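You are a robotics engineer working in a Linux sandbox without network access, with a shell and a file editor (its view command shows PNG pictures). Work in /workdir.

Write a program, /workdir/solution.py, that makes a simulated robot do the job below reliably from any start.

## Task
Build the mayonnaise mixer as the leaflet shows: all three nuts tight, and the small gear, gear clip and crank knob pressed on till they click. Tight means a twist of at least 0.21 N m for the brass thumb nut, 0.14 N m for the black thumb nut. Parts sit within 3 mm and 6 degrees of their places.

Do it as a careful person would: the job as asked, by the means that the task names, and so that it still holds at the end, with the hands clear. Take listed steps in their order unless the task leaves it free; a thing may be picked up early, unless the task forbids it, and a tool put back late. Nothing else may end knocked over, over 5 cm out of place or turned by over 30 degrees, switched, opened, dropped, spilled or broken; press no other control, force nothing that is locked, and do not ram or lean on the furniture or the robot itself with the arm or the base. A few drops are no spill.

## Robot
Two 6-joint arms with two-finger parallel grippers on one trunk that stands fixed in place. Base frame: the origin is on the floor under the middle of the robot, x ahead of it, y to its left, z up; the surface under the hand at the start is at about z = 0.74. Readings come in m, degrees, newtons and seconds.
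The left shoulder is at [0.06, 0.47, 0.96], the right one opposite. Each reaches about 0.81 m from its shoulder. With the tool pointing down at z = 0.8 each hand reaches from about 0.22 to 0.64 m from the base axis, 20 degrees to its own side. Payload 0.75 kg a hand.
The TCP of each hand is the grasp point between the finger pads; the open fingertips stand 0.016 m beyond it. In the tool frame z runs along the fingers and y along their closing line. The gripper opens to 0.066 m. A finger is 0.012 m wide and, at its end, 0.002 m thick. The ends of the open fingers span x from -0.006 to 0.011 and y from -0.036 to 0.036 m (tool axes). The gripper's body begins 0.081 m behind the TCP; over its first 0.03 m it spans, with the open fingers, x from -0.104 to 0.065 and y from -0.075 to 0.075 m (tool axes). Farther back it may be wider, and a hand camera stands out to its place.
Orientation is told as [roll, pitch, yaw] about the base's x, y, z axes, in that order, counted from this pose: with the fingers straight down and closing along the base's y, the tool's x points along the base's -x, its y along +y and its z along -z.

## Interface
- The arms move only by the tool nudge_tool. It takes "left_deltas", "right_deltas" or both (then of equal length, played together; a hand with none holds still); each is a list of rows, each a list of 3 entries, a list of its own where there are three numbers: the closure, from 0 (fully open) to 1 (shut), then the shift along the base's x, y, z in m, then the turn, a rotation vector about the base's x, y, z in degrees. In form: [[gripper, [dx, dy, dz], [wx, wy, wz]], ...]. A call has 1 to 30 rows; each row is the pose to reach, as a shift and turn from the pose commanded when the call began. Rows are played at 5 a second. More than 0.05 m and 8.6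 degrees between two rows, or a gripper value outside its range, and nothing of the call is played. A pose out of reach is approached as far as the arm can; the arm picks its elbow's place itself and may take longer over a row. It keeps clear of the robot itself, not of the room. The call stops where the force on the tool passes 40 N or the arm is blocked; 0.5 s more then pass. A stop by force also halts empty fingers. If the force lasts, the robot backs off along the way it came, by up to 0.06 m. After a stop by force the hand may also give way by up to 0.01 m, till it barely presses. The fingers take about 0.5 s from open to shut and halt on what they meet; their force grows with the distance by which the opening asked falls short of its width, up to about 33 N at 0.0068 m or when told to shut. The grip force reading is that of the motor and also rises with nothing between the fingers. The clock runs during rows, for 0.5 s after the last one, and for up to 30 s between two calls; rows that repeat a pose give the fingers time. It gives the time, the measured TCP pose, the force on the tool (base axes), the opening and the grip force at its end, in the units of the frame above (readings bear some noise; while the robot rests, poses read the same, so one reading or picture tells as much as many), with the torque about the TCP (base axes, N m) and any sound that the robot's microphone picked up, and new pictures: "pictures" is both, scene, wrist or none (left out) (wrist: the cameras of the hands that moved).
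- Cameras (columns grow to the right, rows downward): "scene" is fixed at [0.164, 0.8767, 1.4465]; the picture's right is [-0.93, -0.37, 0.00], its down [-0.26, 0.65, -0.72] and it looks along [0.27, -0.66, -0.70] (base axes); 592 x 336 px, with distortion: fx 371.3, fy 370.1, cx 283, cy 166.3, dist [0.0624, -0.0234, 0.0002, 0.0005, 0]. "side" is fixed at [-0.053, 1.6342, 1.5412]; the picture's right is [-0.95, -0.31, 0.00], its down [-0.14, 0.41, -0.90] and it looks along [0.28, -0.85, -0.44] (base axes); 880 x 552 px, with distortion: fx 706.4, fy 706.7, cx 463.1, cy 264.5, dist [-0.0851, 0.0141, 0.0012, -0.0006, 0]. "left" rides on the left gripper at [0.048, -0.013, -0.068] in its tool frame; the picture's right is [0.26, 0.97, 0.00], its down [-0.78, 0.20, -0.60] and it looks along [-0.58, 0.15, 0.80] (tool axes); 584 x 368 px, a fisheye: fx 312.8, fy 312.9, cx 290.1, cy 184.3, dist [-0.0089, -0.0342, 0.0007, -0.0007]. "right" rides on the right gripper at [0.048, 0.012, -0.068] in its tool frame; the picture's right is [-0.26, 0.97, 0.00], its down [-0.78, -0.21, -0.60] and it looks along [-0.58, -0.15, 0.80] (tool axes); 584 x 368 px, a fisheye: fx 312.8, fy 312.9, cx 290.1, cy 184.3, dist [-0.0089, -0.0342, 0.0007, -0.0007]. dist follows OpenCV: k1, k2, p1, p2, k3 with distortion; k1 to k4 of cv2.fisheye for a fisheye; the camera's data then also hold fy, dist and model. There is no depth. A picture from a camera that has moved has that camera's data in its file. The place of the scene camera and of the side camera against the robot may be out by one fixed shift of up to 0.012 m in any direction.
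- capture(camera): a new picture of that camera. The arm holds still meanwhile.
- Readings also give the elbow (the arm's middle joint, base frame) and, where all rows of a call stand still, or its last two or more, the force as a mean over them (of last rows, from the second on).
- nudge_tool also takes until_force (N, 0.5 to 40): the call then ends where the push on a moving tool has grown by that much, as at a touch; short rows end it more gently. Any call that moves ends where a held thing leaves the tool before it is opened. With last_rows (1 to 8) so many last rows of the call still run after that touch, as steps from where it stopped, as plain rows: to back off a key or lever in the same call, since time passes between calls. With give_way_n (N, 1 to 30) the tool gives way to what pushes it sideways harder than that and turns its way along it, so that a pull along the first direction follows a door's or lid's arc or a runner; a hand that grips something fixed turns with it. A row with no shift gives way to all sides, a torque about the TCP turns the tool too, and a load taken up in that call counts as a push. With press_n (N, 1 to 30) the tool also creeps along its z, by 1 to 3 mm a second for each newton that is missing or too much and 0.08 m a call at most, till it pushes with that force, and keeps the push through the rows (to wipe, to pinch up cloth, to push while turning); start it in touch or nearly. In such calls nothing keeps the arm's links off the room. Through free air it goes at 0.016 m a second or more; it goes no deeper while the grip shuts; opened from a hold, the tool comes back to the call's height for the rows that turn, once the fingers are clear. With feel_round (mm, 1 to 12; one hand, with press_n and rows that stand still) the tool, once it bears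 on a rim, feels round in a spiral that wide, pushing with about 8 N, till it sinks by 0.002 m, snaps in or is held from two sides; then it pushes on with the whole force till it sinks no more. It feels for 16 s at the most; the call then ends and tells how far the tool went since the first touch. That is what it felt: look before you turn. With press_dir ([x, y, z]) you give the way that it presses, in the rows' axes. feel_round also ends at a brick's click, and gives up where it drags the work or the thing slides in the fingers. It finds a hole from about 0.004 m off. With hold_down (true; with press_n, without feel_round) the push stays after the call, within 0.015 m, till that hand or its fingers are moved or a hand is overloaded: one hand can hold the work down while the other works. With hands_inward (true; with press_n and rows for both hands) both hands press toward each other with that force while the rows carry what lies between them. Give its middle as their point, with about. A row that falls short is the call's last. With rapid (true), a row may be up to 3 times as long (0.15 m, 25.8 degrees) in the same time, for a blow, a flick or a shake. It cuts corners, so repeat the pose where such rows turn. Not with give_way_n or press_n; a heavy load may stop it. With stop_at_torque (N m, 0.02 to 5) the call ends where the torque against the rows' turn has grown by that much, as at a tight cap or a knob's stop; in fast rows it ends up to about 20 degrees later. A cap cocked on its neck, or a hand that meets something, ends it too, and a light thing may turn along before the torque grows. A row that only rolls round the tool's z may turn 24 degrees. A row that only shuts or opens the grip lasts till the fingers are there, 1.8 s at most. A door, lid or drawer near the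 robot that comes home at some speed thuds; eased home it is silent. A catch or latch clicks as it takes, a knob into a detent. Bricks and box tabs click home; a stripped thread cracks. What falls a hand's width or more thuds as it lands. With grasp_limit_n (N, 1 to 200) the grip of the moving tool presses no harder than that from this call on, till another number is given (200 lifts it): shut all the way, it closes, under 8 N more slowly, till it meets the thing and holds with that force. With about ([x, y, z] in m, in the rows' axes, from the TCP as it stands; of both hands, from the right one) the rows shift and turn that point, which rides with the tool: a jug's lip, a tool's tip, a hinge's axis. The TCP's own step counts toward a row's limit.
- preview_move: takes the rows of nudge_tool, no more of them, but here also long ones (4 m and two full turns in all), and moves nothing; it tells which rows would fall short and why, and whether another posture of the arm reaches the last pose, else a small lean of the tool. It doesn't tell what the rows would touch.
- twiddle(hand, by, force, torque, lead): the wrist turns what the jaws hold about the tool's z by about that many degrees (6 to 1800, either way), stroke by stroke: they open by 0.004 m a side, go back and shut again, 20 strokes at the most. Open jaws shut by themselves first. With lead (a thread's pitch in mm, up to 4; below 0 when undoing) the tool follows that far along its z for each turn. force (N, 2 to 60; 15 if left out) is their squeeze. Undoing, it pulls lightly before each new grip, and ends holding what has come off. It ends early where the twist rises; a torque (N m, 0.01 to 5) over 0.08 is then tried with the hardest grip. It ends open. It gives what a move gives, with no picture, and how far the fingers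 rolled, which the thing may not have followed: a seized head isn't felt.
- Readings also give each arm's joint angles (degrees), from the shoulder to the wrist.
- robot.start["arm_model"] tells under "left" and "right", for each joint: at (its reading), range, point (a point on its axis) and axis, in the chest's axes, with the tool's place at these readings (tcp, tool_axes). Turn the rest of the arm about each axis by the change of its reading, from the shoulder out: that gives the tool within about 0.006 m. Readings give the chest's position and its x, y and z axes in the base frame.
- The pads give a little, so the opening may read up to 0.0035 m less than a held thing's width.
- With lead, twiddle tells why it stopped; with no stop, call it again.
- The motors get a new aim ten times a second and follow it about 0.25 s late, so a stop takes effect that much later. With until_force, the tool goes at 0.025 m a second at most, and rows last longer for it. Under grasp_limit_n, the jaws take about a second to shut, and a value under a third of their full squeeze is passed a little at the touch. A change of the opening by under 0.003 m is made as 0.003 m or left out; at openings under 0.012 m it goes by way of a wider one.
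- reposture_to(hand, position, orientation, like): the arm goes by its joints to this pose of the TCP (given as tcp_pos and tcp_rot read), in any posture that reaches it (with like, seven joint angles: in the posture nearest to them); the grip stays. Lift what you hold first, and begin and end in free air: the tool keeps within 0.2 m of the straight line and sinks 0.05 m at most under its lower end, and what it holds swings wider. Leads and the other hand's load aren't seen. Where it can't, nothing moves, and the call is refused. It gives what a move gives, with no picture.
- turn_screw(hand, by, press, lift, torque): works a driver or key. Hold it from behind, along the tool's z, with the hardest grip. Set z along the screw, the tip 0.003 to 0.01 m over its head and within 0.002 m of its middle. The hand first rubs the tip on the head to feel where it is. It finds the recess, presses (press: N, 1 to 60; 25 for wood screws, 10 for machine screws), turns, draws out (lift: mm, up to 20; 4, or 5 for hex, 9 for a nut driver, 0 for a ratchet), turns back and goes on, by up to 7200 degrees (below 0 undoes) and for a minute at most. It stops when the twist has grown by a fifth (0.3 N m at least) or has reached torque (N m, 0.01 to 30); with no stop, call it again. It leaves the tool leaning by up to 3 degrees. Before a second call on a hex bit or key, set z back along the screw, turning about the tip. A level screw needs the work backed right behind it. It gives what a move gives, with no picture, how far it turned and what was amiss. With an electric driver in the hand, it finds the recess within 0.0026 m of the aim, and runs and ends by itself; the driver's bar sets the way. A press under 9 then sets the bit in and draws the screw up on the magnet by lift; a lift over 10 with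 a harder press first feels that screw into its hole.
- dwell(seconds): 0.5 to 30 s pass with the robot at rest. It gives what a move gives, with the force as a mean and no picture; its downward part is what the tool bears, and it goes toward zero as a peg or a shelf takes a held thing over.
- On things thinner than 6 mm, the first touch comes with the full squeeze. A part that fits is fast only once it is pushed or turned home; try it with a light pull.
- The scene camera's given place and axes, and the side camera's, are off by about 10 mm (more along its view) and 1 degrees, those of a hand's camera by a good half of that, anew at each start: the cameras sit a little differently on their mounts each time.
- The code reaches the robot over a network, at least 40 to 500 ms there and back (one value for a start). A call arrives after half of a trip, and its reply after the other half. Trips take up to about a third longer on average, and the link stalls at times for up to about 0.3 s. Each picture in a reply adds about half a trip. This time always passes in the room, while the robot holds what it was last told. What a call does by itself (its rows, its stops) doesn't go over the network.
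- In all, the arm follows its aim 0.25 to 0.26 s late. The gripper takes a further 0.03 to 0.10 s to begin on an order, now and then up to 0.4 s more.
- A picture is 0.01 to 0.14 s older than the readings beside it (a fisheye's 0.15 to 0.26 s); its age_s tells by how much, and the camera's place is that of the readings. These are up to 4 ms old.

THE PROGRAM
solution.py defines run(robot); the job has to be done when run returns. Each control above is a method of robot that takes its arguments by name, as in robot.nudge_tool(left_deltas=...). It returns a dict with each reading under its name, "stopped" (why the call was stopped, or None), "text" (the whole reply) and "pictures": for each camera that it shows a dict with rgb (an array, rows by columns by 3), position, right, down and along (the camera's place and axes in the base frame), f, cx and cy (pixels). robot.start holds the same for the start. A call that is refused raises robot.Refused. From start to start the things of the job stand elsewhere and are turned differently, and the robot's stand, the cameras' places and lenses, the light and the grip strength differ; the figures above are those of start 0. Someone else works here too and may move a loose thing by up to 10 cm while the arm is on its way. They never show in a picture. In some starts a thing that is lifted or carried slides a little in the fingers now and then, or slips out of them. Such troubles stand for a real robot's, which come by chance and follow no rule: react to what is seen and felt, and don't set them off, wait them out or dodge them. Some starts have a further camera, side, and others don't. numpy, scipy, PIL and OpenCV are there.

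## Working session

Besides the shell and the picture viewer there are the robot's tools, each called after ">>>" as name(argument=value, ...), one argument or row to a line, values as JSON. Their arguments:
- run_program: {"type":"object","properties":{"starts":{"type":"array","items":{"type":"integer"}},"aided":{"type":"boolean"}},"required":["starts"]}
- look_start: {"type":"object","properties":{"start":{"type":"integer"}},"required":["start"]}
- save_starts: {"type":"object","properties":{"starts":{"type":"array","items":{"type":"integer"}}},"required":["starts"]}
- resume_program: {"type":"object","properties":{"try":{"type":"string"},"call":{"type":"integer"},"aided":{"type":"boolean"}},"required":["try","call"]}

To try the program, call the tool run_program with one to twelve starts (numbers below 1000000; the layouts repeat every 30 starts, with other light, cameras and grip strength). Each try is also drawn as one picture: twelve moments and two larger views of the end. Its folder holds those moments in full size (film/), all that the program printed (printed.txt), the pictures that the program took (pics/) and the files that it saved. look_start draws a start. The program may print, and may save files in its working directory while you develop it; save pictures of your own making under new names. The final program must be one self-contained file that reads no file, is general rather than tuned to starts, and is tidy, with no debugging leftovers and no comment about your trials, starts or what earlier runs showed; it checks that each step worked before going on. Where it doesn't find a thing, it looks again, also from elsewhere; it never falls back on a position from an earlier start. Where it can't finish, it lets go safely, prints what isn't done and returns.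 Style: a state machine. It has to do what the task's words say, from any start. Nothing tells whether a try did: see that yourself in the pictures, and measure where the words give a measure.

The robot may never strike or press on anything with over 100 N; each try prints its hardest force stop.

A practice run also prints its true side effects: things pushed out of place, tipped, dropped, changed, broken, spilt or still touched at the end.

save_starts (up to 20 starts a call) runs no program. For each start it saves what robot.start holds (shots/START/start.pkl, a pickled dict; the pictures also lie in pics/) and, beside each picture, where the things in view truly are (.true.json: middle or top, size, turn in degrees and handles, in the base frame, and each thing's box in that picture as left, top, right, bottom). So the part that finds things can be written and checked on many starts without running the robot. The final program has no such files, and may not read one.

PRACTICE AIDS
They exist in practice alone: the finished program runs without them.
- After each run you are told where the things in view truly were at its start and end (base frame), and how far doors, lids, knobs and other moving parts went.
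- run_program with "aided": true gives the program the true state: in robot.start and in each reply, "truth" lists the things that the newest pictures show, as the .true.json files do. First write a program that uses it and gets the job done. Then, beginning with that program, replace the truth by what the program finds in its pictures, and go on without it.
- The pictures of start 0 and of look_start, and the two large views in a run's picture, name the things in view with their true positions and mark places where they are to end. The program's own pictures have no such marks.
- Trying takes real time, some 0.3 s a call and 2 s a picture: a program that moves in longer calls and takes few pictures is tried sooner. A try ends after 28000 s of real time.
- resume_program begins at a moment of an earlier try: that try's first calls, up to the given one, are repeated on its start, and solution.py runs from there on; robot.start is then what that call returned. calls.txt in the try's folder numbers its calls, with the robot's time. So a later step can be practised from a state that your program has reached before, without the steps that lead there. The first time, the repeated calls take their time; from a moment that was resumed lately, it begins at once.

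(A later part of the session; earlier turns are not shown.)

>>> run_program(
  starts=[213,214,215,216,217,218,219,220,221,222,223,224],
)

```text
start 213: the program ran to its end; ended at 1789 s after 784 calls; force stops 0; side effects: none; picture: runs/039_start213/film.png
truly, at the start (base frame, m): mixer jar middle [0.495, 0.182, 0.789], turned -6.0 degrees; beater middle [0.343, 0.159, 0.808], turned 159.0 degrees; splash collar middle [0.587, 0.34, 0.755], turned -80.0 degrees; gear deck middle [0.505, -0.302, 0.785], turned -90.0 degrees; middle gear middle [0.668, -0.434, 0.745], turned 31.0 degrees; large gear middle [0.349, -0.242, 0.763], turned -90.0 degrees; oil dripper middle [0.413, 0.408, 0.754], turned 10.0 degrees; drip needle middle [0.297, 0.279, 0.755], turned -116.0 degrees; lemon dripper middle [0.343, 0.365, 0.766], turned 131.0 degrees; drip needle middle [0.501, 0.392, 0.746], turned 41.0 degrees; brass thumb nut middle [0.299, -0.38, 0.759], turned -149.0 degrees; brass thumb nut middle [0.313, -0.163, 0.759], turned 83.0 degrees; small gear middle [0.545, -0.224, 0.762], turned -90.0 degrees; gear clip middle [0.356, -0.139, 0.759], turned 43.0 degrees; black thumb nut middle [0.34, -0.052, 0.759], turned -90.0 degrees; crank knob middle [0.376, 0.081, 0.762], turned -178.0 degrees
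truly, at the end (base frame, m): mixer jar middle [0.466, -0.056, 0.807], turned -84.0 degrees; beater middle [0.467, -0.056, 0.831], turned 67.0 degrees; splash collar middle [0.465, -0.056, 0.845], turned -157.0 degrees; gear deck middle [0.503, -0.057, 0.881], turned -93.0 degrees; middle gear middle [0.501, -0.057, 0.875], turned 29.0 degrees; large gear middle [0.561, -0.06, 0.881], turned -111.0 degrees; oil dripper middle [0.442, -0.03, 0.885], turned -52.0 degrees; drip needle middle [0.441, -0.078, 0.899], turned 13.0 degrees; lemon dripper middle [0.439, -0.078, 0.885], turned -23.0 degrees; drip needle middle [0.443, -0.029, 0.899], turned 42.0 degrees; brass thumb nut middle [0.449, -0.141, 0.877], turned -136.0 degrees; brass thumb nut middle [0.456, 0.029, 0.877], turned 151.0 degrees; small gear middle [0.468, -0.056, 0.881], turned -63.0 degrees; gear clip middle [0.501, -0.057, 0.888], turned 85.0 degrees; black thumb nut middle [0.562, -0.06, 0.9], turned -33.0 degrees; crank knob middle [0.588, -0.071, 0.906], turned -123.0 degrees
The mixer is built.

start 214: the program ran to its end; ended at 2092 s after 843 calls; force stops 0; side effects: none; picture: runs/039_start214/film.png
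truly, at the start (base frame, m): mixer jar middle [0.575, 0.138, 0.789], turned -90.0 degrees; beater middle [0.436, 0.147, 0.808], turned -76.0 degrees; splash collar middle [0.619, 0.291, 0.759], turned 38.0 degrees; gear deck middle [0.554, -0.302, 0.785], turned -90.0 degrees; middle gear middle [0.648, -0.304, 0.757], turned 45.0 degrees; large gear middle [0.399, -0.242, 0.763], turned -90.0 degrees; oil dripper middle [0.481, 0.339, 0.778], turned -15.0 degrees; drip needle middle [0.358, 0.209, 0.758], turned -25.0 degrees; lemon dripper middle [0.388, 0.369, 0.766], turned 117.0 degrees; drip needle middle [0.365, 0.324, 0.758], turned -17.0 degrees; brass thumb nut middle [0.369, -0.318, 0.759], turned 17.0 degrees; brass thumb nut middle [0.518, -0.439, 0.759], turned 115.0 degrees; small gear middle [0.667, -0.155, 0.75], turned 16.0 degrees; gear clip middle [0.41, -0.093, 0.759], turned 75.0 degrees; black thumb nut middle [0.39, -0.052, 0.759], turned -90.0 degrees; crank knob middle [0.418, 0.023, 0.763], turned 16.0 degrees
truly, at the end (base frame, m): mixer jar middle [0.512, -0.054, 0.807], turned -91.0 degrees; beater middle [0.513, -0.054, 0.831], turned 25.0 degrees; splash collar middle [0.511, -0.053, 0.845], turned -50.0 degrees; gear deck middle [0.547, -0.056, 0.881], turned -93.0 degrees; middle gear middle [0.546, -0.057, 0.875], turned 49.0 degrees; large gear middle [0.606, -0.06, 0.881], turned -95.0 degrees; oil dripper middle [0.487, -0.03, 0.885], turned -122.0 degrees; drip needle middle [0.485, -0.076, 0.899], turned 32.0 degrees; lemon dripper middle [0.484, -0.077, 0.885], turned 160.0 degrees; drip needle middle [0.487, -0.028, 0.899], turned 58.0 degrees; brass thumb nut middle [0.503, 0.031, 0.877], turned -78.0 degrees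; brass thumb nut middle [0.493, -0.139, 0.877], turned 115.0 degrees; small gear middle [0.513, -0.054, 0.881], turned 30.0 degrees; gear clip middle [0.546, -0.056, 0.888], turned 133.0 degrees; black thumb nut middle [0.607, -0.06, 0.9], turned -46.0 degrees; crank knob middle [0.635, -0.063, 0.906], turned 38.0 degrees
Setback: the jar does not go on.
The mixer is built.

start 215: the program ran to its end; ended at 1710 s after 723 calls; force stops 0; side effects: none; picture: runs/039_start215/film.png
truly, at the start (base frame, m): mixer jar middle [0.525, 0.088, 0.789], turned -90.0 degrees; beater middle [0.385, 0.078, 0.808], turned -90.0 degrees; splash collar middle [0.56, 0.225, 0.759], turned -89.0 degrees; gear deck middle [0.505, -0.352, 0.785], turned -90.0 degrees; middle gear middle [0.561, -0.513, 0.753], turned -67.0 degrees; large gear middle [0.349, -0.292, 0.763], turned -90.0 degrees; oil dripper middle [0.41, 0.173, 0.779], turned -90.0 degrees; drip needle middle [0.31, 0.155, 0.758], turned -145.0 degrees; lemon dripper middle [0.417, 0.32, 0.766], turned -17.0 degrees; drip needle middle [0.606, 0.4, 0.746], turned 98.0 degrees; brass thumb nut middle [0.47, -0.485, 0.759], turned -143.0 degrees; brass thumb nut middle [0.415, -0.51, 0.753], turned -7.0 degrees; small gear middle [0.613, -0.145, 0.75], turned 156.0 degrees; gear clip middle [0.34, -0.167, 0.759], turned -90.0 degrees; black thumb nut middle [0.339, -0.069, 0.759], turned 109.0 degrees; crank knob middle [0.351, 0.012, 0.763], turned 70.0 degrees
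truly, at the end (base frame, m): mixer jar middle [0.462, -0.103, 0.807], turned -75.0 degrees; beater middle [0.462, -0.103, 0.831], turned -95.0 degrees; splash collar middle [0.461, -0.102, 0.845], turned -176.0 degrees; gear deck middle [0.497, -0.103, 0.881], turned -89.0 degrees; middle gear middle [0.495, -0.102, 0.875], turned 21.0 degrees; large gear middle [0.556, -0.103, 0.881], turned -103.0 degrees; oil dripper middle [0.434, -0.08, 0.885], turned -30.0 degrees; drip needle middle [0.435, -0.129, 0.899], turned 85.0 degrees; lemon dripper middle [0.434, -0.128, 0.885], turned 12.0 degrees; drip needle middle [0.434, -0.079, 0.899], turned 106.0 degrees; brass thumb nut middle [0.447, -0.018, 0.877], turned 172.0 degrees; brass thumb nut middle [0.448, -0.188, 0.877], turned 91.0 degrees; small gear middle [0.462, -0.103, 0.881], turned 137.0 degrees; gear clip middle [0.496, -0.103, 0.888], turned -145.0 degrees; black thumb nut middle [0.556, -0.102, 0.9], turned 133.0 degrees; crank knob middle [0.584, -0.109, 0.906], turned -153.0 degrees
Setback: the clip is not before the fingers.
Setback: the clip is not where it was.
The mixer is built.

start 216: the program ran to its end; ended at 1737 s after 727 calls; force stops 0; side effects: none; picture: runs/039_start216/film.png
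truly, at the start (base frame, m): mixer jar middle [0.525, 0.088, 0.789], turned -90.0 degrees; beater middle [0.337, 0.089, 0.808], turned 65.0 degrees; splash collar middle [0.549, 0.226, 0.759], turned 86.0 degrees; gear deck middle [0.504, -0.352, 0.785], turned -90.0 degrees; middle gear middle [0.721, -0.383, 0.745], turned -5.0 degrees; large gear middle [0.334, -0.264, 0.763], turned -1.0 degrees; oil dripper middle [0.312, 0.232, 0.778], turned -36.0 degrees; drip needle middle [0.38, 0.206, 0.758], turned 162.0 degrees; lemon dripper middle [0.333, 0.284, 0.778], turned 87.0 degrees; drip needle middle [0.314, 0.165, 0.758], turned -118.0 degrees; brass thumb nut middle [0.334, -0.432, 0.759], turned -92.0 degrees; brass thumb nut middle [0.356, -0.511, 0.753], turned -67.0 degrees; small gear middle [0.624, -0.365, 0.75], turned -25.0 degrees; gear clip middle [0.367, -0.155, 0.759], turned -157.0 degrees; black thumb nut middle [0.34, -0.102, 0.759], turned -90.0 degrees; crank knob middle [0.34, -0.037, 0.781], turned -90.0 degrees
truly, at the end (base frame, m): mixer jar middle [0.467, -0.092, 0.807], turned -138.0 degrees; beater middle [0.467, -0.092, 0.831], turned 7.0 degrees; splash collar middle [0.465, -0.093, 0.845], turned -4.0 degrees; gear deck middle [0.501, -0.093, 0.881], turned -93.0 degrees; middle gear middle [0.499, -0.093, 0.875], turned -18.0 degrees; large gear middle [0.56, -0.096, 0.881], turned -97.0 degrees; oil dripper middle [0.44, -0.067, 0.885], turned -125.0 degrees; drip needle middle [0.439, -0.068, 0.899], turned -48.0 degrees; lemon dripper middle [0.438, -0.113, 0.885], turned -60.0 degrees; drip needle middle [0.436, -0.112, 0.899], turned 47.0 degrees; brass thumb nut middle [0.456, -0.005, 0.877], turned 179.0 degrees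; brass thumb nut middle [0.447, -0.175, 0.877], turned 45.0 degrees; small gear middle [0.467, -0.092, 0.881], turned 8.0 degrees; gear clip middle [0.5, -0.093, 0.888], turned -83.0 degrees; black thumb nut middle [0.56, -0.096, 0.9], turned -33.0 degrees; crank knob middle [0.589, -0.099, 0.906], turned -51.0 degrees
Setback: the fingers missed the brass nut.
The mixer is built.

start 217: the program ran to its end; ended at 1876 s after 798 calls; force stops 0; side effects: none; picture: runs/039_start217/film.png
truly, at the start (base frame, m): mixer jar middle [0.575, 0.188, 0.789], turned -90.0 degrees; beater middle [0.375, 0.151, 0.808], turned -66.0 degrees; splash collar middle [0.56, 0.316, 0.759], turned 1.0 degrees; gear deck middle [0.555, -0.252, 0.785], turned -90.0 degrees; middle gear middle [0.611, -0.304, 0.757], turned 99.0 degrees; large gear middle [0.42, -0.194, 0.763], turned 0.0 degrees; oil dripper middle [0.46, 0.422, 0.766], turned -148.0 degrees; drip needle middle [0.466, 0.285, 0.758], turned -113.0 degrees; lemon dripper middle [0.421, 0.271, 0.778], turned 75.0 degrees; drip needle middle [0.347, 0.4, 0.754], turned 20.0 degrees; brass thumb nut middle [0.346, -0.084, 0.759], turned -53.0 degrees; brass thumb nut middle [0.367, -0.412, 0.75], turned 159.0 degrees; small gear middle [0.595, -0.174, 0.762], turned -90.0 degrees; gear clip middle [0.413, -0.089, 0.759], turned 5.0 degrees; black thumb nut middle [0.407, -0.041, 0.759], turned -150.0 degrees; crank knob middle [0.407, 0.075, 0.762], turned 148.0 degrees
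truly, at the end (base frame, m): mixer jar middle [0.502, 0.033, 0.807], turned -148.0 degrees; beater middle [0.502, 0.033, 0.831], turned 17.0 degrees; splash collar middle [0.503, 0.032, 0.845], turned 30.0 degrees; gear deck middle [0.536, 0.035, 0.881], turned -88.0 degrees; middle gear middle [0.534, 0.036, 0.875], turned 70.0 degrees; large gear middle [0.595, 0.038, 0.881], turned -89.0 degrees; oil dripper middle [0.472, 0.057, 0.885], turned -88.0 degrees; drip needle middle [0.474, 0.008, 0.899], turned 110.0 degrees; lemon dripper middle [0.475, 0.009, 0.885], turned 123.0 degrees; drip needle middle [0.472, 0.059, 0.899], turned 19.0 degrees; brass thumb nut middle [0.482, 0.117, 0.877], turned -41.0 degrees; brass thumb nut middle [0.49, -0.053, 0.877], turned -40.0 degrees; small gear middle [0.502, 0.033, 0.881], turned -80.0 degrees; gear clip middle [0.535, 0.035, 0.888], turned 21.0 degrees; black thumb nut middle [0.595, 0.038, 0.9], turned -177.0 degrees; crank knob middle [0.624, 0.039, 0.906], turned 101.0 degrees
Setback: the jar is not where it was.
Setback: the right hand did not get through (stopped in row 6 (right hand): the held thing left the tool; the commanded pose is now the measured one).
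The mixer is built.

start 218: the program ran to its end; ended at 1020 s after 317 calls; force stops 0; side effects: none; picture: runs/039_start218/film.png
truly, at the start (base frame, m): mixer jar middle [0.54, 0.239, 0.789], turned 73.0 degrees; beater middle [0.351, 0.238, 0.81], turned -122.0 degrees; splash collar middle [0.594, 0.454, 0.754], turned 64.0 degrees; gear deck middle [0.505, -0.202, 0.785], turned -90.0 degrees; middle gear middle [0.544, -0.25, 0.757], turned -44.0 degrees; large gear middle [0.349, -0.142, 0.763], turned -90.0 degrees; oil dripper middle [0.286, 0.503, 0.755], turned -3.0 degrees; drip needle middle [0.331, 0.404, 0.758], turned 109.0 degrees; lemon dripper middle [0.43, 0.369, 0.778], turned -72.0 degrees; drip needle middle [0.447, 0.576, 0.752], turned -36.0 degrees; brass thumb nut middle [0.3, -0.266, 0.759], turned 96.0 degrees; brass thumb nut middle [0.296, -0.317, 0.759], turned -161.0 degrees; small gear middle [0.559, -0.382, 0.75], turned -161.0 degrees; gear clip middle [0.34, -0.017, 0.759], turned -90.0 degrees; black thumb nut middle [0.358, 0.027, 0.759], turned -155.0 degrees; crank knob middle [0.34, 0.113, 0.781], turned -90.0 degrees
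truly, at the end (base frame, m): mixer jar middle [0.428, 0.062, 0.807], turned 51.0 degrees; beater middle [0.317, 0.266, 0.814], turned -174.0 degrees; splash collar middle [0.569, 0.471, 0.753], turned 34.0 degrees; gear deck middle [0.486, -0.184, 0.785], turned -86.0 degrees; middle gear middle [0.529, -0.229, 0.757], turned -40.0 degrees; large gear middle [0.327, -0.135, 0.763], turned -86.0 degrees; oil dripper middle [0.286, 0.503, 0.755], turned -3.0 degrees; drip needle middle [0.271, 0.406, 0.758], turned 113.0 degrees; lemon dripper middle [0.372, 0.38, 0.778], turned -68.0 degrees; drip needle middle [0.447, 0.576, 0.752], turned -36.0 degrees; brass thumb nut middle [0.287, -0.263, 0.759], turned 100.0 degrees; brass thumb nut middle [0.286, -0.314, 0.759], turned -157.0 degrees; small gear middle [0.559, -0.382, 0.75], turned -161.0 degrees; gear clip middle [0.309, -0.011, 0.759], turned -86.0 degrees; black thumb nut middle [0.324, 0.034, 0.759], turned -151.0 degrees; crank knob middle [0.3, 0.119, 0.781], turned -86.0 degrees
Setback: the beater is not in the fingers.
Setback: the beater is not in the fingers.
Setback: the beater is not in the fingers.
Setback: the beater is not in the fingers.
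Setback: the beater is not in the fingers.
Setback: the beater is not in the fingers.
Setback: the left hand did not get through (stopped in row 7 (left hand): the held thing left the tool; the commanded pose is now the measured one).
Setback: the beater is not in the fingers.
Setback: the beater is not in the fingers.
Setback: the beater is not in the fingers.
Setback: the beater is not in the fingers.
Setback: the beater is not in the fingers.
Setback: the beater is not in the fingers.
Setback: the beater is not in the fingers.
Setback: the beater is not in the fingers.
Setback: the beater is not in the fingers.
Setback: the beater is not in the fingers.
Setback: the beater is not in the fingers.
Setback: the beater is not in the fingers.
Setback: the beater is not in the fingers.
Not done: beater, collar, deck, brass nut, brass nut, small gear, middle gear, clip, large gear, black nut, knob, oil dripper, lemon dripper, needle, needle.

start 219: the program ran to its end; ended at 1604 s after 654 calls; force stops 0; side effects: none; picture: runs/039_start219/film.png
truly, at the start (base frame, m): mixer jar middle [0.525, 0.038, 0.789], turned -90.0 degrees; beater middle [0.341, 0.022, 0.808], turned 164.0 degrees; splash collar middle [0.538, 0.23, 0.759], turned 103.0 degrees; gear deck middle [0.505, -0.402, 0.785], turned -90.0 degrees; middle gear middle [0.594, -0.556, 0.754], turned -46.0 degrees; large gear middle [0.349, -0.342, 0.763], turned -90.0 degrees; oil dripper middle [0.312, 0.267, 0.766], turned 20.0 degrees; drip needle middle [0.378, 0.116, 0.758], turned 18.0 degrees; lemon dripper middle [0.364, 0.244, 0.778], turned -117.0 degrees; drip needle middle [0.32, 0.095, 0.758], turned 166.0 degrees; brass thumb nut middle [0.419, -0.549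, 0.759], turned -32.0 degrees; brass thumb nut middle [0.359, -0.543, 0.759], turned 19.0 degrees; small gear middle [0.545, -0.324, 0.762], turned -90.0 degrees; gear clip middle [0.36, -0.051, 0.759], turned 113.0 degrees; black thumb nut middle [0.35, -0.134, 0.759], turned 8.0 degrees; crank knob middle [0.34, -0.087, 0.781], turned -90.0 degrees
truly, at the end (base frame, m): mixer jar middle [0.463, -0.152, 0.807], turned -117.0 degrees; beater middle [0.463, -0.152, 0.831], turned 126.0 degrees; splash collar middle [0.463, -0.152, 0.845], turned 165.0 degrees; gear deck middle [0.498, -0.153, 0.881], turned -89.0 degrees; middle gear middle [0.497, -0.152, 0.875], turned -1.0 degrees; large gear middle [0.557, -0.152, 0.881], turned -92.0 degrees; oil dripper middle [0.435, -0.129, 0.885], turned -100.0 degrees; drip needle middle [0.435, -0.176, 0.899], turned -145.0 degrees; lemon dripper middle [0.436, -0.177, 0.885], turned -155.0 degrees; drip needle middle [0.434, -0.13, 0.899], turned 33.0 degrees; brass thumb nut middle [0.449, -0.238, 0.877], turned 0.0 degrees; brass thumb nut middle [0.449, -0.068, 0.877], turned 137.0 degrees; small gear middle [0.463, -0.152, 0.881], turned -46.0 degrees; gear clip middle [0.497, -0.153, 0.888], turned -98.0 degrees; black thumb nut middle [0.558, -0.152, 0.9], turned -8.0 degrees; crank knob middle [0.586, -0.153, 0.906], turned -48.0 degrees
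Setback: the clip is not before the fingers.
The mixer is built.

start 220: the program ran to its end; ended at 2013 s after 753 calls; force stops 0; side effects: none; picture: runs/039_start220/film.png
truly, at the start (base frame, m): mixer jar middle [0.525, 0.088, 0.789], turned -90.0 degrees; beater middle [0.329, 0.085, 0.808], turned 91.0 degrees; splash collar middle [0.525, 0.233, 0.759], turned -90.0 degrees; gear deck middle [0.505, -0.352, 0.785], turned -90.0 degrees; middle gear middle [0.606, -0.479, 0.753], turned -160.0 degrees; large gear middle [0.349, -0.292, 0.763], turned -90.0 degrees; oil dripper middle [0.386, 0.196, 0.778], turned -138.0 degrees; drip needle middle [0.387, 0.248, 0.758], turned 157.0 degrees; lemon dripper middle [0.488, 0.325, 0.766], turned -164.0 degrees; drip needle middle [0.334, 0.341, 0.746], turned -11.0 degrees; brass thumb nut middle [0.379, -0.498, 0.759], turned -94.0 degrees; brass thumb nut middle [0.443, -0.488, 0.759], turned -72.0 degrees; small gear middle [0.633, -0.365, 0.75], turned 107.0 degrees; gear clip middle [0.355, -0.166, 0.759], turned -159.0 degrees; black thumb nut middle [0.34, -0.102, 0.759], turned -90.0 degrees; crank knob middle [0.335, -0.001, 0.762], turned 173.0 degrees
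truly, at the end (base frame, m): mixer jar middle [0.463, -0.101, 0.807], turned -137.0 degrees; beater middle [0.464, -0.102, 0.831], turned 81.0 degrees; splash collar middle [0.462, -0.1, 0.845], turned -179.0 degrees; gear deck middle [0.499, -0.103, 0.881], turned -90.0 degrees; middle gear middle [0.497, -0.103, 0.875], turned -146.0 degrees; large gear middle [0.557, -0.103, 0.881], turned -97.0 degrees; oil dripper middle [0.436, -0.079, 0.885], turned 115.0 degrees; drip needle middle [0.435, -0.08, 0.899], turned 43.0 degrees; lemon dripper middle [0.437, -0.126, 0.885], turned -134.0 degrees; drip needle middle [0.437, -0.125, 0.899], turned 106.0 degrees; brass thumb nut middle [0.449, -0.187, 0.877], turned -79.0 degrees; brass thumb nut middle [0.449, -0.017, 0.877], turned -127.0 degrees; small gear middle [0.464, -0.102, 0.881], turned 136.0 degrees; gear clip middle [0.497, -0.103, 0.888], turned -114.0 degrees; black thumb nut middle [0.558, -0.103, 0.9], turned -47.0 degrees; crank knob middle [0.586, -0.107, 0.906], turned -82.0 degrees
Setback: the needle is not where it was.
Setback: the needle is not where it was.
The mixer is built.

start 221: the program ran to its end; ended at 1915 s after 728 calls; force stops 0; side effects: none; picture: runs/039_start221/film.png
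truly, at the start (base frame, m): mixer jar middle [0.55, 0.179, 0.789], turned 5.0 degrees; beater middle [0.385, 0.178, 0.808], turned -90.0 degrees; splash collar middle [0.586, 0.365, 0.757], turned -134.0 degrees; gear deck middle [0.505, -0.252, 0.785], turned -90.0 degrees; middle gear middle [0.575, -0.361, 0.757], turned -81.0 degrees; large gear middle [0.349, -0.192, 0.763], turned -90.0 degrees; oil dripper middle [0.329, 0.433, 0.766], turned 106.0 degrees; drip needle middle [0.397, 0.296, 0.758], turned -76.0 degrees; lemon dripper middle [0.403, 0.368, 0.778], turned 92.0 degrees; drip needle middle [0.302, 0.31, 0.757], turned -70.0 degrees; brass thumb nut middle [0.373, -0.401, 0.759], turned 153.0 degrees; brass thumb nut middle [0.328, -0.342, 0.759], turned 52.0 degrees; small gear middle [0.617, -0.271, 0.75], turned -16.0 degrees; gear clip middle [0.359, -0.046, 0.759], turned 112.0 degrees; black thumb nut middle [0.34, -0.002, 0.759], turned -90.0 degrees; crank knob middle [0.358, 0.047, 0.762], turned 79.0 degrees
truly, at the end (base frame, m): mixer jar middle [0.464, -0.007, 0.807], turned -30.0 degrees; beater middle [0.464, -0.008, 0.831], turned -159.0 degrees; splash collar middle [0.463, -0.007, 0.845], turned 179.0 degrees; gear deck middle [0.499, -0.011, 0.881], turned -94.0 degrees; middle gear middle [0.497, -0.011, 0.875], turned -123.0 degrees; large gear middle [0.558, -0.016, 0.881], turned -104.0 degrees; oil dripper middle [0.438, 0.017, 0.885], turned -34.0 degrees; drip needle middle [0.436, -0.031, 0.899], turned 12.0 degrees; lemon dripper middle [0.435, -0.032, 0.885], turned -49.0 degrees; drip needle middle [0.439, 0.018, 0.899], turned -13.0 degrees; brass thumb nut middle [0.444, -0.092, 0.877], turned -166.0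 degrees; brass thumb nut middle [0.456, 0.077, 0.877], turned -32.0 degrees; small gear middle [0.465, -0.008, 0.881], turned 23.0 degrees; gear clip middle [0.498, -0.011, 0.888], turned 108.0 degrees; black thumb nut middle [0.558, -0.016, 0.9], turned -51.0 degrees; crank knob middle [0.586, -0.022, 0.906], turned -106.0 degrees
Setback: the brass nut is not before the fingers.
Setback: the brass nut is not where it was.
Setback: the fingers missed the black nut.
The mixer is built.

start 222: the program ran to its end; ended at 1954 s after 765 calls; force stops 0; side effects: none; picture: runs/039_start222/film.png
truly, at the start (base frame, m): mixer jar middle [0.559, 0.19, 0.789], turned 155.0 degrees; beater middle [0.387, 0.16, 0.808], turned 10.0 degrees; splash collar middle [0.626, 0.357, 0.755], turned 37.0 degrees; gear deck middle [0.555, -0.302, 0.785], turned -90.0 degrees; middle gear middle [0.708, -0.278, 0.745], turned 117.0 degrees; large gear middle [0.415, -0.258, 0.763], turned 88.0 degrees; oil dripper middle [0.485, 0.32, 0.778], turned 55.0 degrees; drip needle middle [0.37, 0.246, 0.758], turned -8.0 degrees; lemon dripper middle [0.385, 0.396, 0.755], turned -178.0 degrees; drip needle middle [0.349, 0.295, 0.757], turned 164.0 degrees; brass thumb nut middle [0.382, -0.382, 0.759], turned 106.0 degrees; brass thumb nut middle [0.489, -0.446, 0.759], turned -2.0 degrees; small gear middle [0.595, -0.224, 0.762], turned -90.0 degrees; gear clip middle [0.413, -0.118, 0.759], turned 165.0 degrees; black thumb nut middle [0.39, -0.052, 0.759], turned -90.0 degrees; crank knob middle [0.498, 0.087, 0.763], turned 94.0 degrees
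truly, at the end (base frame, m): mixer jar middle [0.516, -0.052, 0.807], turned 75.0 degrees; beater middle [0.516, -0.052, 0.831], turned -32.0 degrees; splash collar middle [0.515, -0.052, 0.845], turned 50.0 degrees; gear deck middle [0.551, -0.054, 0.881], turned -92.0 degrees; middle gear middle [0.55, -0.055, 0.875], turned 94.0 degrees; large gear middle [0.611, -0.057, 0.881], turned -96.0 degrees; oil dripper middle [0.49, -0.029, 0.885], turned -46.0 degrees; drip needle middle [0.487, -0.075, 0.899], turned 59.0 degrees; lemon dripper middle [0.489, -0.075, 0.885], turned -13.0 degrees; drip needle middle [0.489, -0.027, 0.899], turned 28.0 degrees; brass thumb nut middle [0.506, 0.033, 0.877], turned -137.0 degrees; brass thumb nut middle [0.498, -0.137, 0.877], turned -1.0 degrees; small gear middle [0.516, -0.052, 0.881], turned -77.0 degrees; gear clip middle [0.55, -0.054, 0.888], turned -136.0 degrees; black thumb nut middle [0.611, -0.056, 0.9], turned -47.0 degrees; crank knob middle [0.639, -0.06, 0.906], turned 124.0 degrees
The mixer is built.

start 223: the program ran to its end; ended at 1731 s after 797 calls; force stops 0; side effects: none; picture: runs/039_start223/film.png
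truly, at the start (base frame, m): mixer jar middle [0.575, 0.138, 0.789], turned -90.0 degrees; beater middle [0.429, 0.105, 0.808], turned -173.0 degrees; splash collar middle [0.62, 0.283, 0.759], turned 179.0 degrees; gear deck middle [0.555, -0.302, 0.785], turned -90.0 degrees; middle gear middle [0.663, -0.362, 0.751], turned -47.0 degrees; large gear middle [0.399, -0.242, 0.763], turned -90.0 degrees; oil dripper middle [0.415, 0.387, 0.766], turned -100.0 degrees; drip needle middle [0.504, 0.291, 0.758], turned -116.0 degrees; lemon dripper middle [0.492, 0.385, 0.766], turned -44.0 degrees; drip needle middle [0.439, 0.297, 0.758], turned 152.0 degrees; brass thumb nut middle [0.357, -0.14, 0.759], turned 73.0 degrees; brass thumb nut middle [0.438, -0.353, 0.759], turned -7.0 degrees; small gear middle [0.595, -0.224, 0.762], turned -90.0 degrees; gear clip middle [0.393, -0.094, 0.759], turned -173.0 degrees; black thumb nut middle [0.39, -0.052, 0.759], turned -90.0 degrees; crank knob middle [0.392, 0.001, 0.762], turned 91.0 degrees
truly, at the end (base frame, m): mixer jar middle [0.516, -0.054, 0.807], turned -89.0 degrees; beater middle [0.516, -0.053, 0.831], turned 129.0 degrees; splash collar middle [0.514, -0.054, 0.845], turned 92.0 degrees; gear deck middle [0.551, -0.054, 0.881], turned -91.0 degrees; middle gear middle [0.55, -0.053, 0.875], turned -36.0 degrees; large gear middle [0.61, -0.055, 0.881], turned -100.0 degrees; oil dripper middle [0.489, -0.028, 0.885], turned 123.0 degrees; drip needle middle [0.486, -0.076, 0.899], turned 28.0 degrees; lemon dripper middle [0.488, -0.076, 0.885], turned -16.0 degrees; drip needle middle [0.489, -0.029, 0.899], turned 14.0 degrees; brass thumb nut middle [0.504, 0.032, 0.877], turned 134.0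 degrees; brass thumb nut middle [0.499, -0.138, 0.877], turned 0.0 degrees; small gear middle [0.516, -0.053, 0.881], turned -97.0 degrees; gear clip middle [0.55, -0.054, 0.888], turned -114.0 degrees; black thumb nut middle [0.61, -0.055, 0.9], turned -61.0 degrees; crank knob middle [0.639, -0.06, 0.906], turned -125.0 degrees
Setback: the jar does not go on.
Setback: the brass nut is not where it was.
The mixer is built.

start 224: the program ran to its end; ended at 1770 s after 755 calls; force stops 0; side effects: none; picture: runs/039_start224/film.png
truly, at the start (base frame, m): mixer jar middle [0.525, 0.188, 0.789], turned -90.0 degrees; beater middle [0.361, 0.176, 0.808], turned 163.0 degrees; splash collar middle [0.542, 0.402, 0.758], turned 120.0 degrees; gear deck middle [0.505, -0.252, 0.785], turned -90.0 degrees; middle gear middle [0.599, -0.377, 0.755], turned 48.0 degrees; large gear middle [0.352, -0.173, 0.763], turned 99.0 degrees; oil dripper middle [0.519, 0.286, 0.778], turned 180.0 degrees; drip needle middle [0.315, 0.308, 0.758], turned 20.0 degrees; lemon dripper middle [0.315, 0.352, 0.778], turned 156.0 degrees; drip needle middle [0.351, 0.253, 0.758], turned 140.0 degrees; brass thumb nut middle [0.319, -0.355, 0.759], turned -176.0 degrees; brass thumb nut middle [0.427, -0.41, 0.754], turned -26.0 degrees; small gear middle [0.636, -0.273, 0.75], turned 172.0 degrees; gear clip middle [0.34, -0.067, 0.759], turned -90.0 degrees; black thumb nut middle [0.357, -0.023, 0.759], turned -159.0 degrees; crank knob middle [0.358, 0.087, 0.763], turned -83.0 degrees
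truly, at the end (base frame, m): mixer jar middle [0.466, 0.003, 0.807], turned -131.0 degrees; beater middle [0.466, 0.003, 0.831], turned 85.0 degrees; splash collar middle [0.465, 0.002, 0.845], turned 4.0 degrees; gear deck middle [0.502, 0.005, 0.881], turned -86.0 degrees; middle gear middle [0.5, 0.004, 0.875], turned 58.0 degrees; large gear middle [0.561, 0.009, 0.881], turned 36.0 degrees; oil dripper middle [0.437, 0.025, 0.885], turned 108.0 degrees; drip needle middle [0.436, 0.023, 0.899], turned 78.0 degrees; lemon dripper middle [0.441, -0.023, 0.885], turned -150.0 degrees; drip needle middle [0.44, -0.022, 0.899], turned 19.0 degrees; brass thumb nut middle [0.447, 0.087, 0.877], turned 82.0 degrees; brass thumb nut middle [0.457, -0.083, 0.877], turned 80.0 degrees; small gear middle [0.466, 0.003, 0.881], turned -148.0 degrees; gear clip middle [0.5, 0.005, 0.888], turned -87.0 degrees; black thumb nut middle [0.561, 0.009, 0.9], turned 158.0 degrees; crank knob middle [0.544, 0.032, 0.906], turned 111.0 degrees
The mixer is built.
```

```bash
cd /workdir; cmp solution.py old/final_m.py && cmp solution.py runs/039_start224/solution.py && echo same; ls -d runs/*_start{8,38,68,98,128,158,188,218} 2>/dev/null; ls dev | tr '\n' ' '; ls runs/039_start224/film
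```

```text
same
runs/020_start38
runs/026_start68
runs/028_start128
runs/028_start158
runs/028_start38
runs/028_start68
runs/028_start8
runs/028_start98
runs/039_start218
aid.py an_lag.py an_lag2.py armdata.pkl base0.py base_par.pkl build.py cal_base.py cal_base2.py cal_base3.py cal_base4.py cal_base5.py cal_base6.py cal_finger.py cal_parts.py check_test.py claims.py closeups.py data_sum.py drop_redo.py drop_sum.py drop_test.py e1.py e2.py e3.py find_test.py fit_stats.py gaze.py harness.py held_data.py held_test.py label.py lg.sh lib.py lint.py lk.py m1.py m2.py m3.py m4.py m5.py m6.py m7.py m8.py m_close.py m_data.py m_stair.py mc_test.py mont.py moved.py near.py old_arm.py origin_test.py parts.pkl pics.py pin_data.py plan_test.py rawview.py see_one.py see_sum.py see_test.py slips.py src_old stats.py sub.py t.py t2.py t3.py t4.py tr.py track.py 00_0s.png
01_54s.png
02_98s.png
03_195s.png
04_276s.png
05_429s.png
06_603s.png
07_875s.png
08_1023s.png
09_1266s.png
10_1477s.png
11_1770s.png
```

View /workdir/runs/039_start224/film.png

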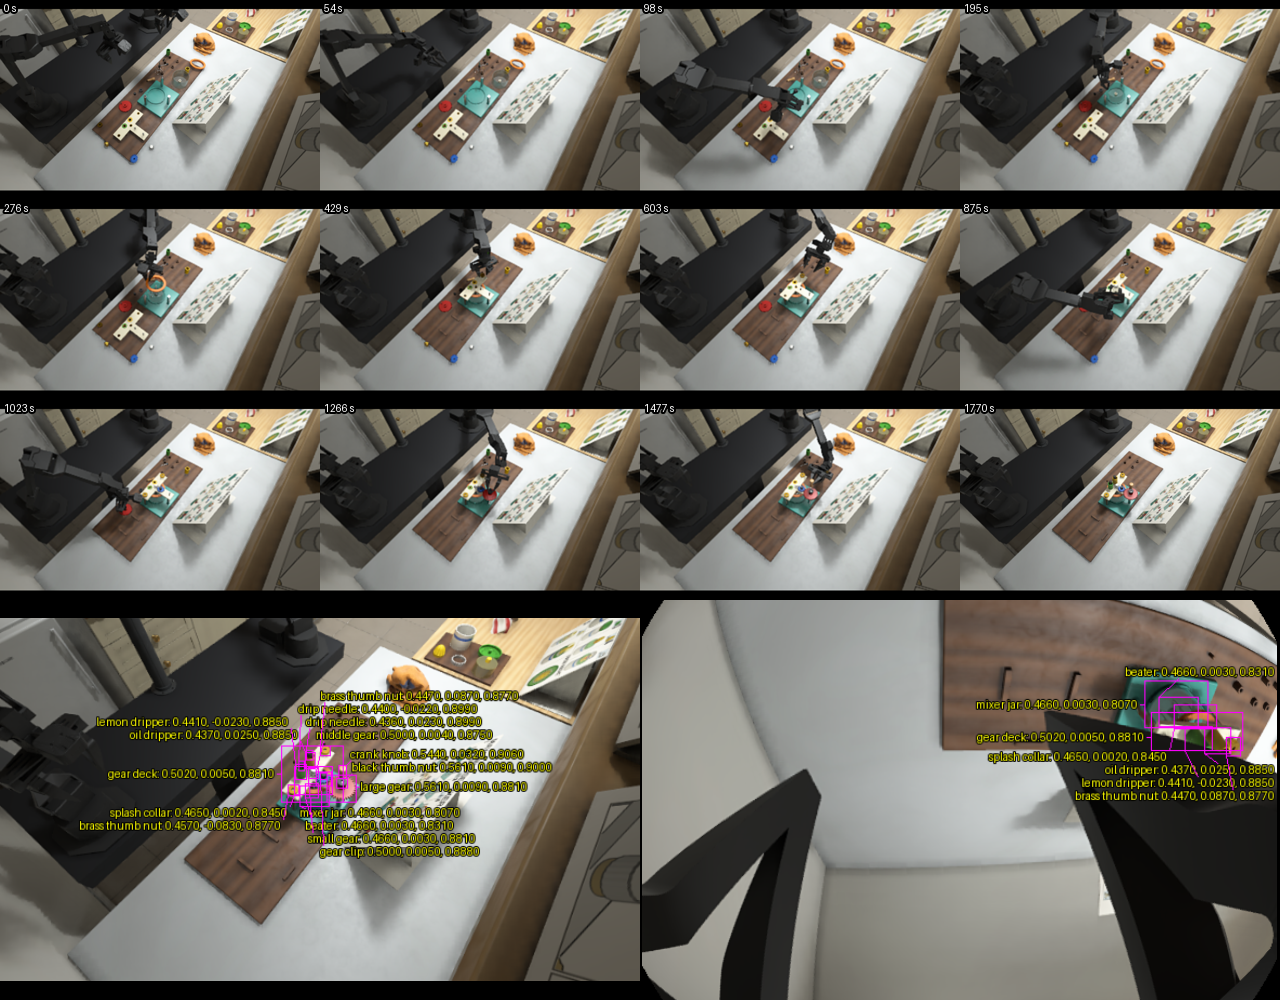

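View /workdir/runs/039_start218/film.png

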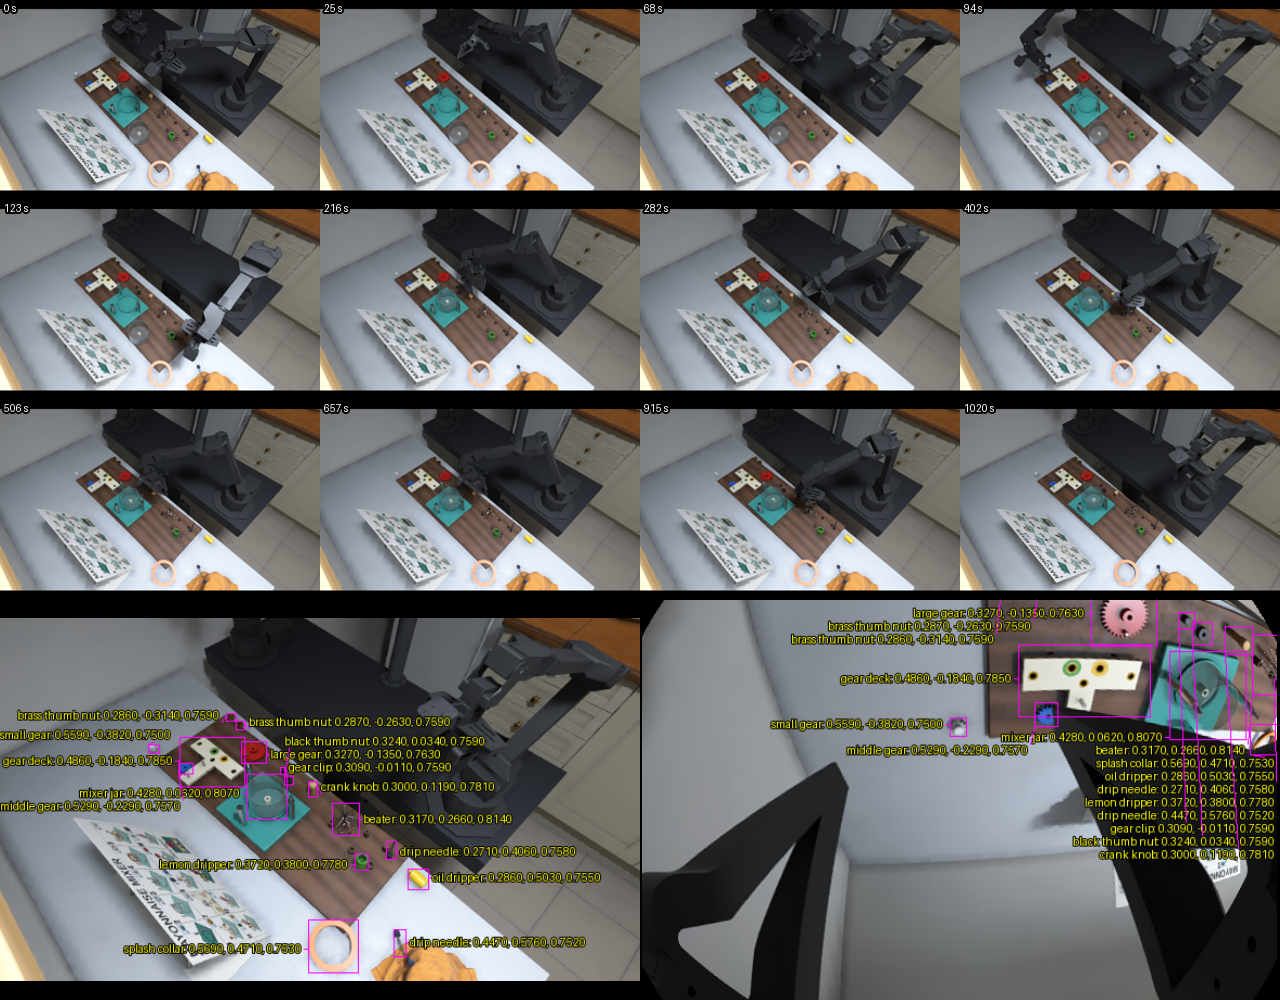

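```bash
cd /workdir; for s in 8 38 68 98 128 158; do echo "== $s"; head -c 1500 runs/028_start$s/printed.txt | cut -c1-200 | head -14; ls runs/028_start$s | tr '\n' ' '; done; echo; tail -75 runs/028_start8/solution.py
```

```text
== 8
calls.txt film.png log.pkl log.txt my printed.txt solution.py == 38
calls.txt film.png log.pkl log.txt my printed.txt solution.py == 68
calls.txt film.png log.pkl log.txt my printed.txt solution.py == 98
calls.txt film.png log.pkl log.txt my printed.txt solution.py == 128
calls.txt film.png log.pkl log.txt my printed.txt solution.py == 158
calls.txt film.png log.pkl log.txt my printed.txt solution.py 
    return f"TRUE {(np.array(t['centre'])*1000-O).round().astype(int)} z {(np.array(t['foot_top_z'])*1000-752).round().astype(int)} tilt {t['tilt']}"
class _P(_pk.Pickler):
    def persistent_id(s,o):
        if isinstance(o,Logged): return ('robot',)
        if isinstance(o,type) and globals().get(o.__name__) is o and o.__module__==Hand.__module__: return ('g',o.__name__)
        if 'Part' in globals() and isinstance(o,Part): return ('part',o.name)
        if isinstance(o,Shape):
            for n,p in PARTS.items():
                if p.shape is o: return ('shape',n)
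            for n in ('BASE','ROOM_FOR_PARTS','ROOM_FOR_LEAFLET'):
                if o is globals()[n]: return ('g',n)
            if o is LEAFLET.shape: return ('leaflet',)
        if isinstance(o,dict) and 'pictures' in o: return ('reply',_pk.dumps({k:v for k,v in o.items() if k!='pictures'}))
        if isinstance(o,View): return ('none',)
class _U(_pk.Unpickler):
    def persistent_load(s,p):
        return LOG if p[0]=='robot' else LEAFLET.shape if p[0]=='leaflet' else globals()[p[1]] if p[0]=='g' else PARTS[p[1]] if p[0]=='part' else PARTS[p[1]].shape if p[0]=='shape' else _pk.loads(p[1]) if p[0]=='reply' else None
def checkpoint(state,label=''):
    _os.makedirs('ck',exist_ok=True); LOG.tag=(label,state[0].scene.things.index(state[0].step))
    with open(f'ck/{LOG.n}.pkl','wb') as f: _P(f).dump(state)
    if LOG.n-getattr(checkpoint,'n',0)>60: flush(); checkpoint.n=LOG.n
def restore(path):
    with open(path,'rb') as f: return _U(f).load()
def flush():
    with open('log.pkl','wb') as f: _pk.dump(dict(calls=LOG.calls,views=LOG.views),f)
def begin(robot):
    if 'RESUME' in globals():
        job,state=restore(f'{RESUME[0]}/ck/{RESUME[1]}.pkl'); job.step.setbacks=min(job.step.setbacks,3)
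        for a,b in zip(job.scene.things,kit()): a.seat,a.depth,a.joint,a.rise=b.seat,b.depth,b.joint,b.rise
        return job,getattr(job,'choose_part' if state=='finish' else state)
    job=Assembly(robot); return job,job.get_ready
def run(robot):
    global LOG,RESUME
    if 'RESUMES' in globals() and robot.start['t']>0:
        RESUME=min(RESUMES,key=lambda r:norm(np.subtract(r[2],list(robot.start['left_tcp_pos'])+list(robot.start['right_tcp_pos']))))
    LOG=Logged(robot,globals().get('RESUME',(0,0))[1])
    try: main(LOG)
    except Exception: note(_tb.format_exc()); print(_tb.format_exc()[-700:])
    flush()
def yaw_of(thing):
    return [t['yaw'] for t in LOG.truth.get(TRUE.get(thing.part.name,thing.part.name),[])]
def main(robot):
    job=Assembly(robot); sc=job.scene; hand=sc.hands[0]; sc.use(hand); calibrate(hand,sc.obstacles())
    sc.hands=[hand]; sc.clutter=upright(ROOM_FOR_LEAFLET); b=job.step=job.thing=sc.named('beater'); sc.named('jar').pose=shift(z=18)
    b.pose=shift(-114,190,1)@spin(2,-122); job.look_at_part(); job.plan_move(); grip=job.grip
    T=grasp(hand,b.part,grip,b.pose,sc.obstacles(),sc.hiders(b)); hand.load=b.part.shape,squared(inv(hand.tool)@T,grip)
    O=np.array([465,48,752.]); T0=hand.tool; point=apply(hand.load[1],grip.touch)
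    def tell(*a):
        t=LOG.truth['beater'][0]; d=LOG.truth['gear deck'][0]
        note(*a,'tcp',twist(hand.tool,T0),'F',hand.reply['left_contact_force'],'op',hand.opening,'beater',(np.array(t['centre'])*1000-O).round(),t['tilt'],t['yaw'],'deck',(np.array(d['centre'])*1000-O).round()[:2],d['yaw'],str(hand.reply['stopped'])[:30])
    def shove(F,T=None,rest=2):
        hand.follow(hand.joints_for(np.array([hand.tool if T is None else T]*2)),push=hand.pushing(np.array(F,float),point),touching=True,rest=rest); tell('shove',F)
    def free():
        hand.straight_to(shift(z=LIFT)@hand.tool,8,until_force=16); tell('lift'); ok=not hand.reply['stopped']
        if not ok: ease(hand); tell('eased')
        return ok
    tell('start',heading(hand.tool[:3,1]),grip.lean)
    def push(way):
        for f in (5,8,11,14,14): shove(f*unit(way)+2*Z)
    def screw(a):
        hand.straight_to(turn(a*Z,T[:3,3])@hand.tool,touching=True,rest=2); tell('twist',a)
    def rock():
        for f in (7,11):
            for way in (90,180,270,0): shove(f*spin(2,way)[:3,0]+5*Z)
    def tip(way,a=12):
        for k in range(3): hand.straight_to(turn(a/3*np.cross(Z,way),T[:3,3])@hand.tool,touching=True,rest=1); tell('tip',way)
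    plans=[lambda:push(Y),lambda:(screw(10),screw(10)),rock,lambda:push(-X),lambda:tip(Y),lambda:None]
    k=int(abs(robot.start['left_tcp_pos'][0]*1e4+robot.start['right_tcp_pos'][1]*1e4))
    k=PLAN.get(tuple(robot.start['left_tcp_pos']),k)%6
    for j in range(6):
        note('PLAN',(k+j)%6); plans[(k+j)%6]()
        if free(): note('FREE'); break
    hand.nudge([np.zeros(6)]*2,pictures='both'); tell('end')
    robot.dwell(seconds=3); tell('end')
PLAN={(0.3275, 0.2606, 1.0816): 0, (0.368, 0.2574, 1.0338): 1, (0.4273, 0.3401, 1.0299): 2, (0.3893, 0.3071, 1.0694): 3, (0.3367, 0.248, 1.0469): 4, (0.2958, 0.1943, 1.0938): 5}
```

```bash
cd /workdir; ls runs/039_start218/pics | grep png | tr '\n' ' ' | cut -c1-2500; grep -n "STANDS" -B14 -A6 src/30_shapes.py | sed -n 1,60p
```

```text
000_left.png 000_right.png 000_scene.png 000_side.png 002_left.png 006_left.png 007_left.png 009_left.png 010_left.png 012_left.png 013_left.png 015_left.png 016_left.png 017_left.png 020_right.png 024_right.png 025_right.png 027_right.png 028_right.png 029_right.png 031_right.png 032_right.png 034_right.png 035_right.png 036_right.png 038_right.png 039_right.png 040_right.png 042_right.png 043_right.png 045_right.png 046_right.png 049_left.png 050_left.png 052_left.png 053_left.png 054_left.png 056_left.png 057_left.png 058_left.png 060_left.png 061_left.png 062_left.png 064_left.png 065_left.png 073_left.png 076_left.png 089_left.png 090_left.png 092_left.png 094_left.png 095_left.png 099_left.png 102_left.png 103_left.png 104_left.png 105_left.png 106_left.png 108_left.png 110_left.png 115_left.png 117_left.png 118_left.png 119_left.png 120_left.png 122_left.png 123_left.png 126_left.png 134_left.png 136_left.png 137_left.png 138_left.png 139_left.png 140_left.png 142_left.png 143_left.png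 147_left.png 150_left.png 151_left.png 152_left.png 153_left.png 154_left.png 156_left.png 158_left.png 162_left.png 165_left.png 166_left.png 167_left.png 168_left.png 169_left.png 170_left.png 173_left.png 177_left.png 179_left.png 180_left.png 182_left.png 183_left.png 184_left.png 185_left.png 186_left.png 191_left.png 193_left.png 194_left.png 195_left.png 196_left.png 197_left.png 199_left.png 200_left.png 204_left.png 206_left.png 207_left.png 208_left.png 209_left.png 210_left.png 212_left.png 213_left.png 217_left.png 219_left.png 220_left.png 221_left.png 222_left.png 223_left.png 225_left.png 226_left.png 230_left.png 232_left.png 233_left.png 234_left.png 235_left.png 236_left.png 238_left.png 239_left.png 243_left.png 245_left.png 246_left.png 247_left.png 248_left.png 249_left.png 251_left.png 252_left.png 256_left.png 258_left.png 259_left.png 260_left.png 261_left.png 262_left.png 264_left.png 265_left.png 269_left.png 271_left.png 272_left.png 273_left.png 274_left.png 275_left.png 277_left.png 278_left.png 283_left.png 285_left.png 286_left.png 287_left.png 288_left.png 289_left.png 291_left.png 292_left.png 296_left.png 298_left.png 299_left.png 300_left.png 301_left.png 302_left.png 304_left.png 305_left.png 309_left.png 311_left.png 312_left.png 313_left.png 314_left.png 315_left.png 317_left.png 318_left.png 323_left.png 325_left.png 326_left.png 327_left.png 328_left.png 329_left.png 330_left.png 331_left.png 336_left.png 338_left.png 339_left.p
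59-def stand_shapes():
60-    """The holders on the tray."""
61-    stands = [(x, y, r, h) for x, r, h in ((-54.7, 10.8, 11.7), (-121.7, 8.1, 23.7)) for y in (275, 340)]
62-    stands += [(-79.8, 180, 9.9, 21.7), (-125, 65, 3.9, 15)]
63-    blocks = ((-40, 18, -200, -190), (-40, 18, -310, -300), (99, 109, -275, -225))
64-    return [Shape().tube(r, 0, h, (x, y)) for x, y, r, h in stands] + [Shape().box(*sides, 0, BLOCK_TOP) for sides in blocks]
65-
66-
67-def upright(*shapes):
68-    """The shapes as (shape, pose) pairs."""
69-    return [(shape, np.eye(4)) for shape in shapes]
70-
71-
72-OPEN_GRIPPER = gripper_points(FULL_OPENING)
73:BASE, TRAY, STANDS = base_shape(), tray_shape(), stand_shapes()
74-FIXTURE = tray_shape().add(BASE)
75-SURFACES = Shape().box(-900, 600, -1200, 1200, -200, TABLE_TOP), Shape().box(-170, 130, -400, 400, -200, 0)
76-ROBOT_PLATE = Shape().box(-300, 172, -610, 610, 600, 845)    # in the robot's frame
77-# The room that the hands keep out of till they have seen what is in it.
78-ROOM_FOR_PARTS = Shape().box(-230, 200, -700, 750, 0, 110)
79-ROOM_FOR_LEAFLET = Shape().hull([(x, y, z) for x, z in ((190, -12), (270, 270), (400, 270), (400, -12)) for y in (-330, 330)])
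```

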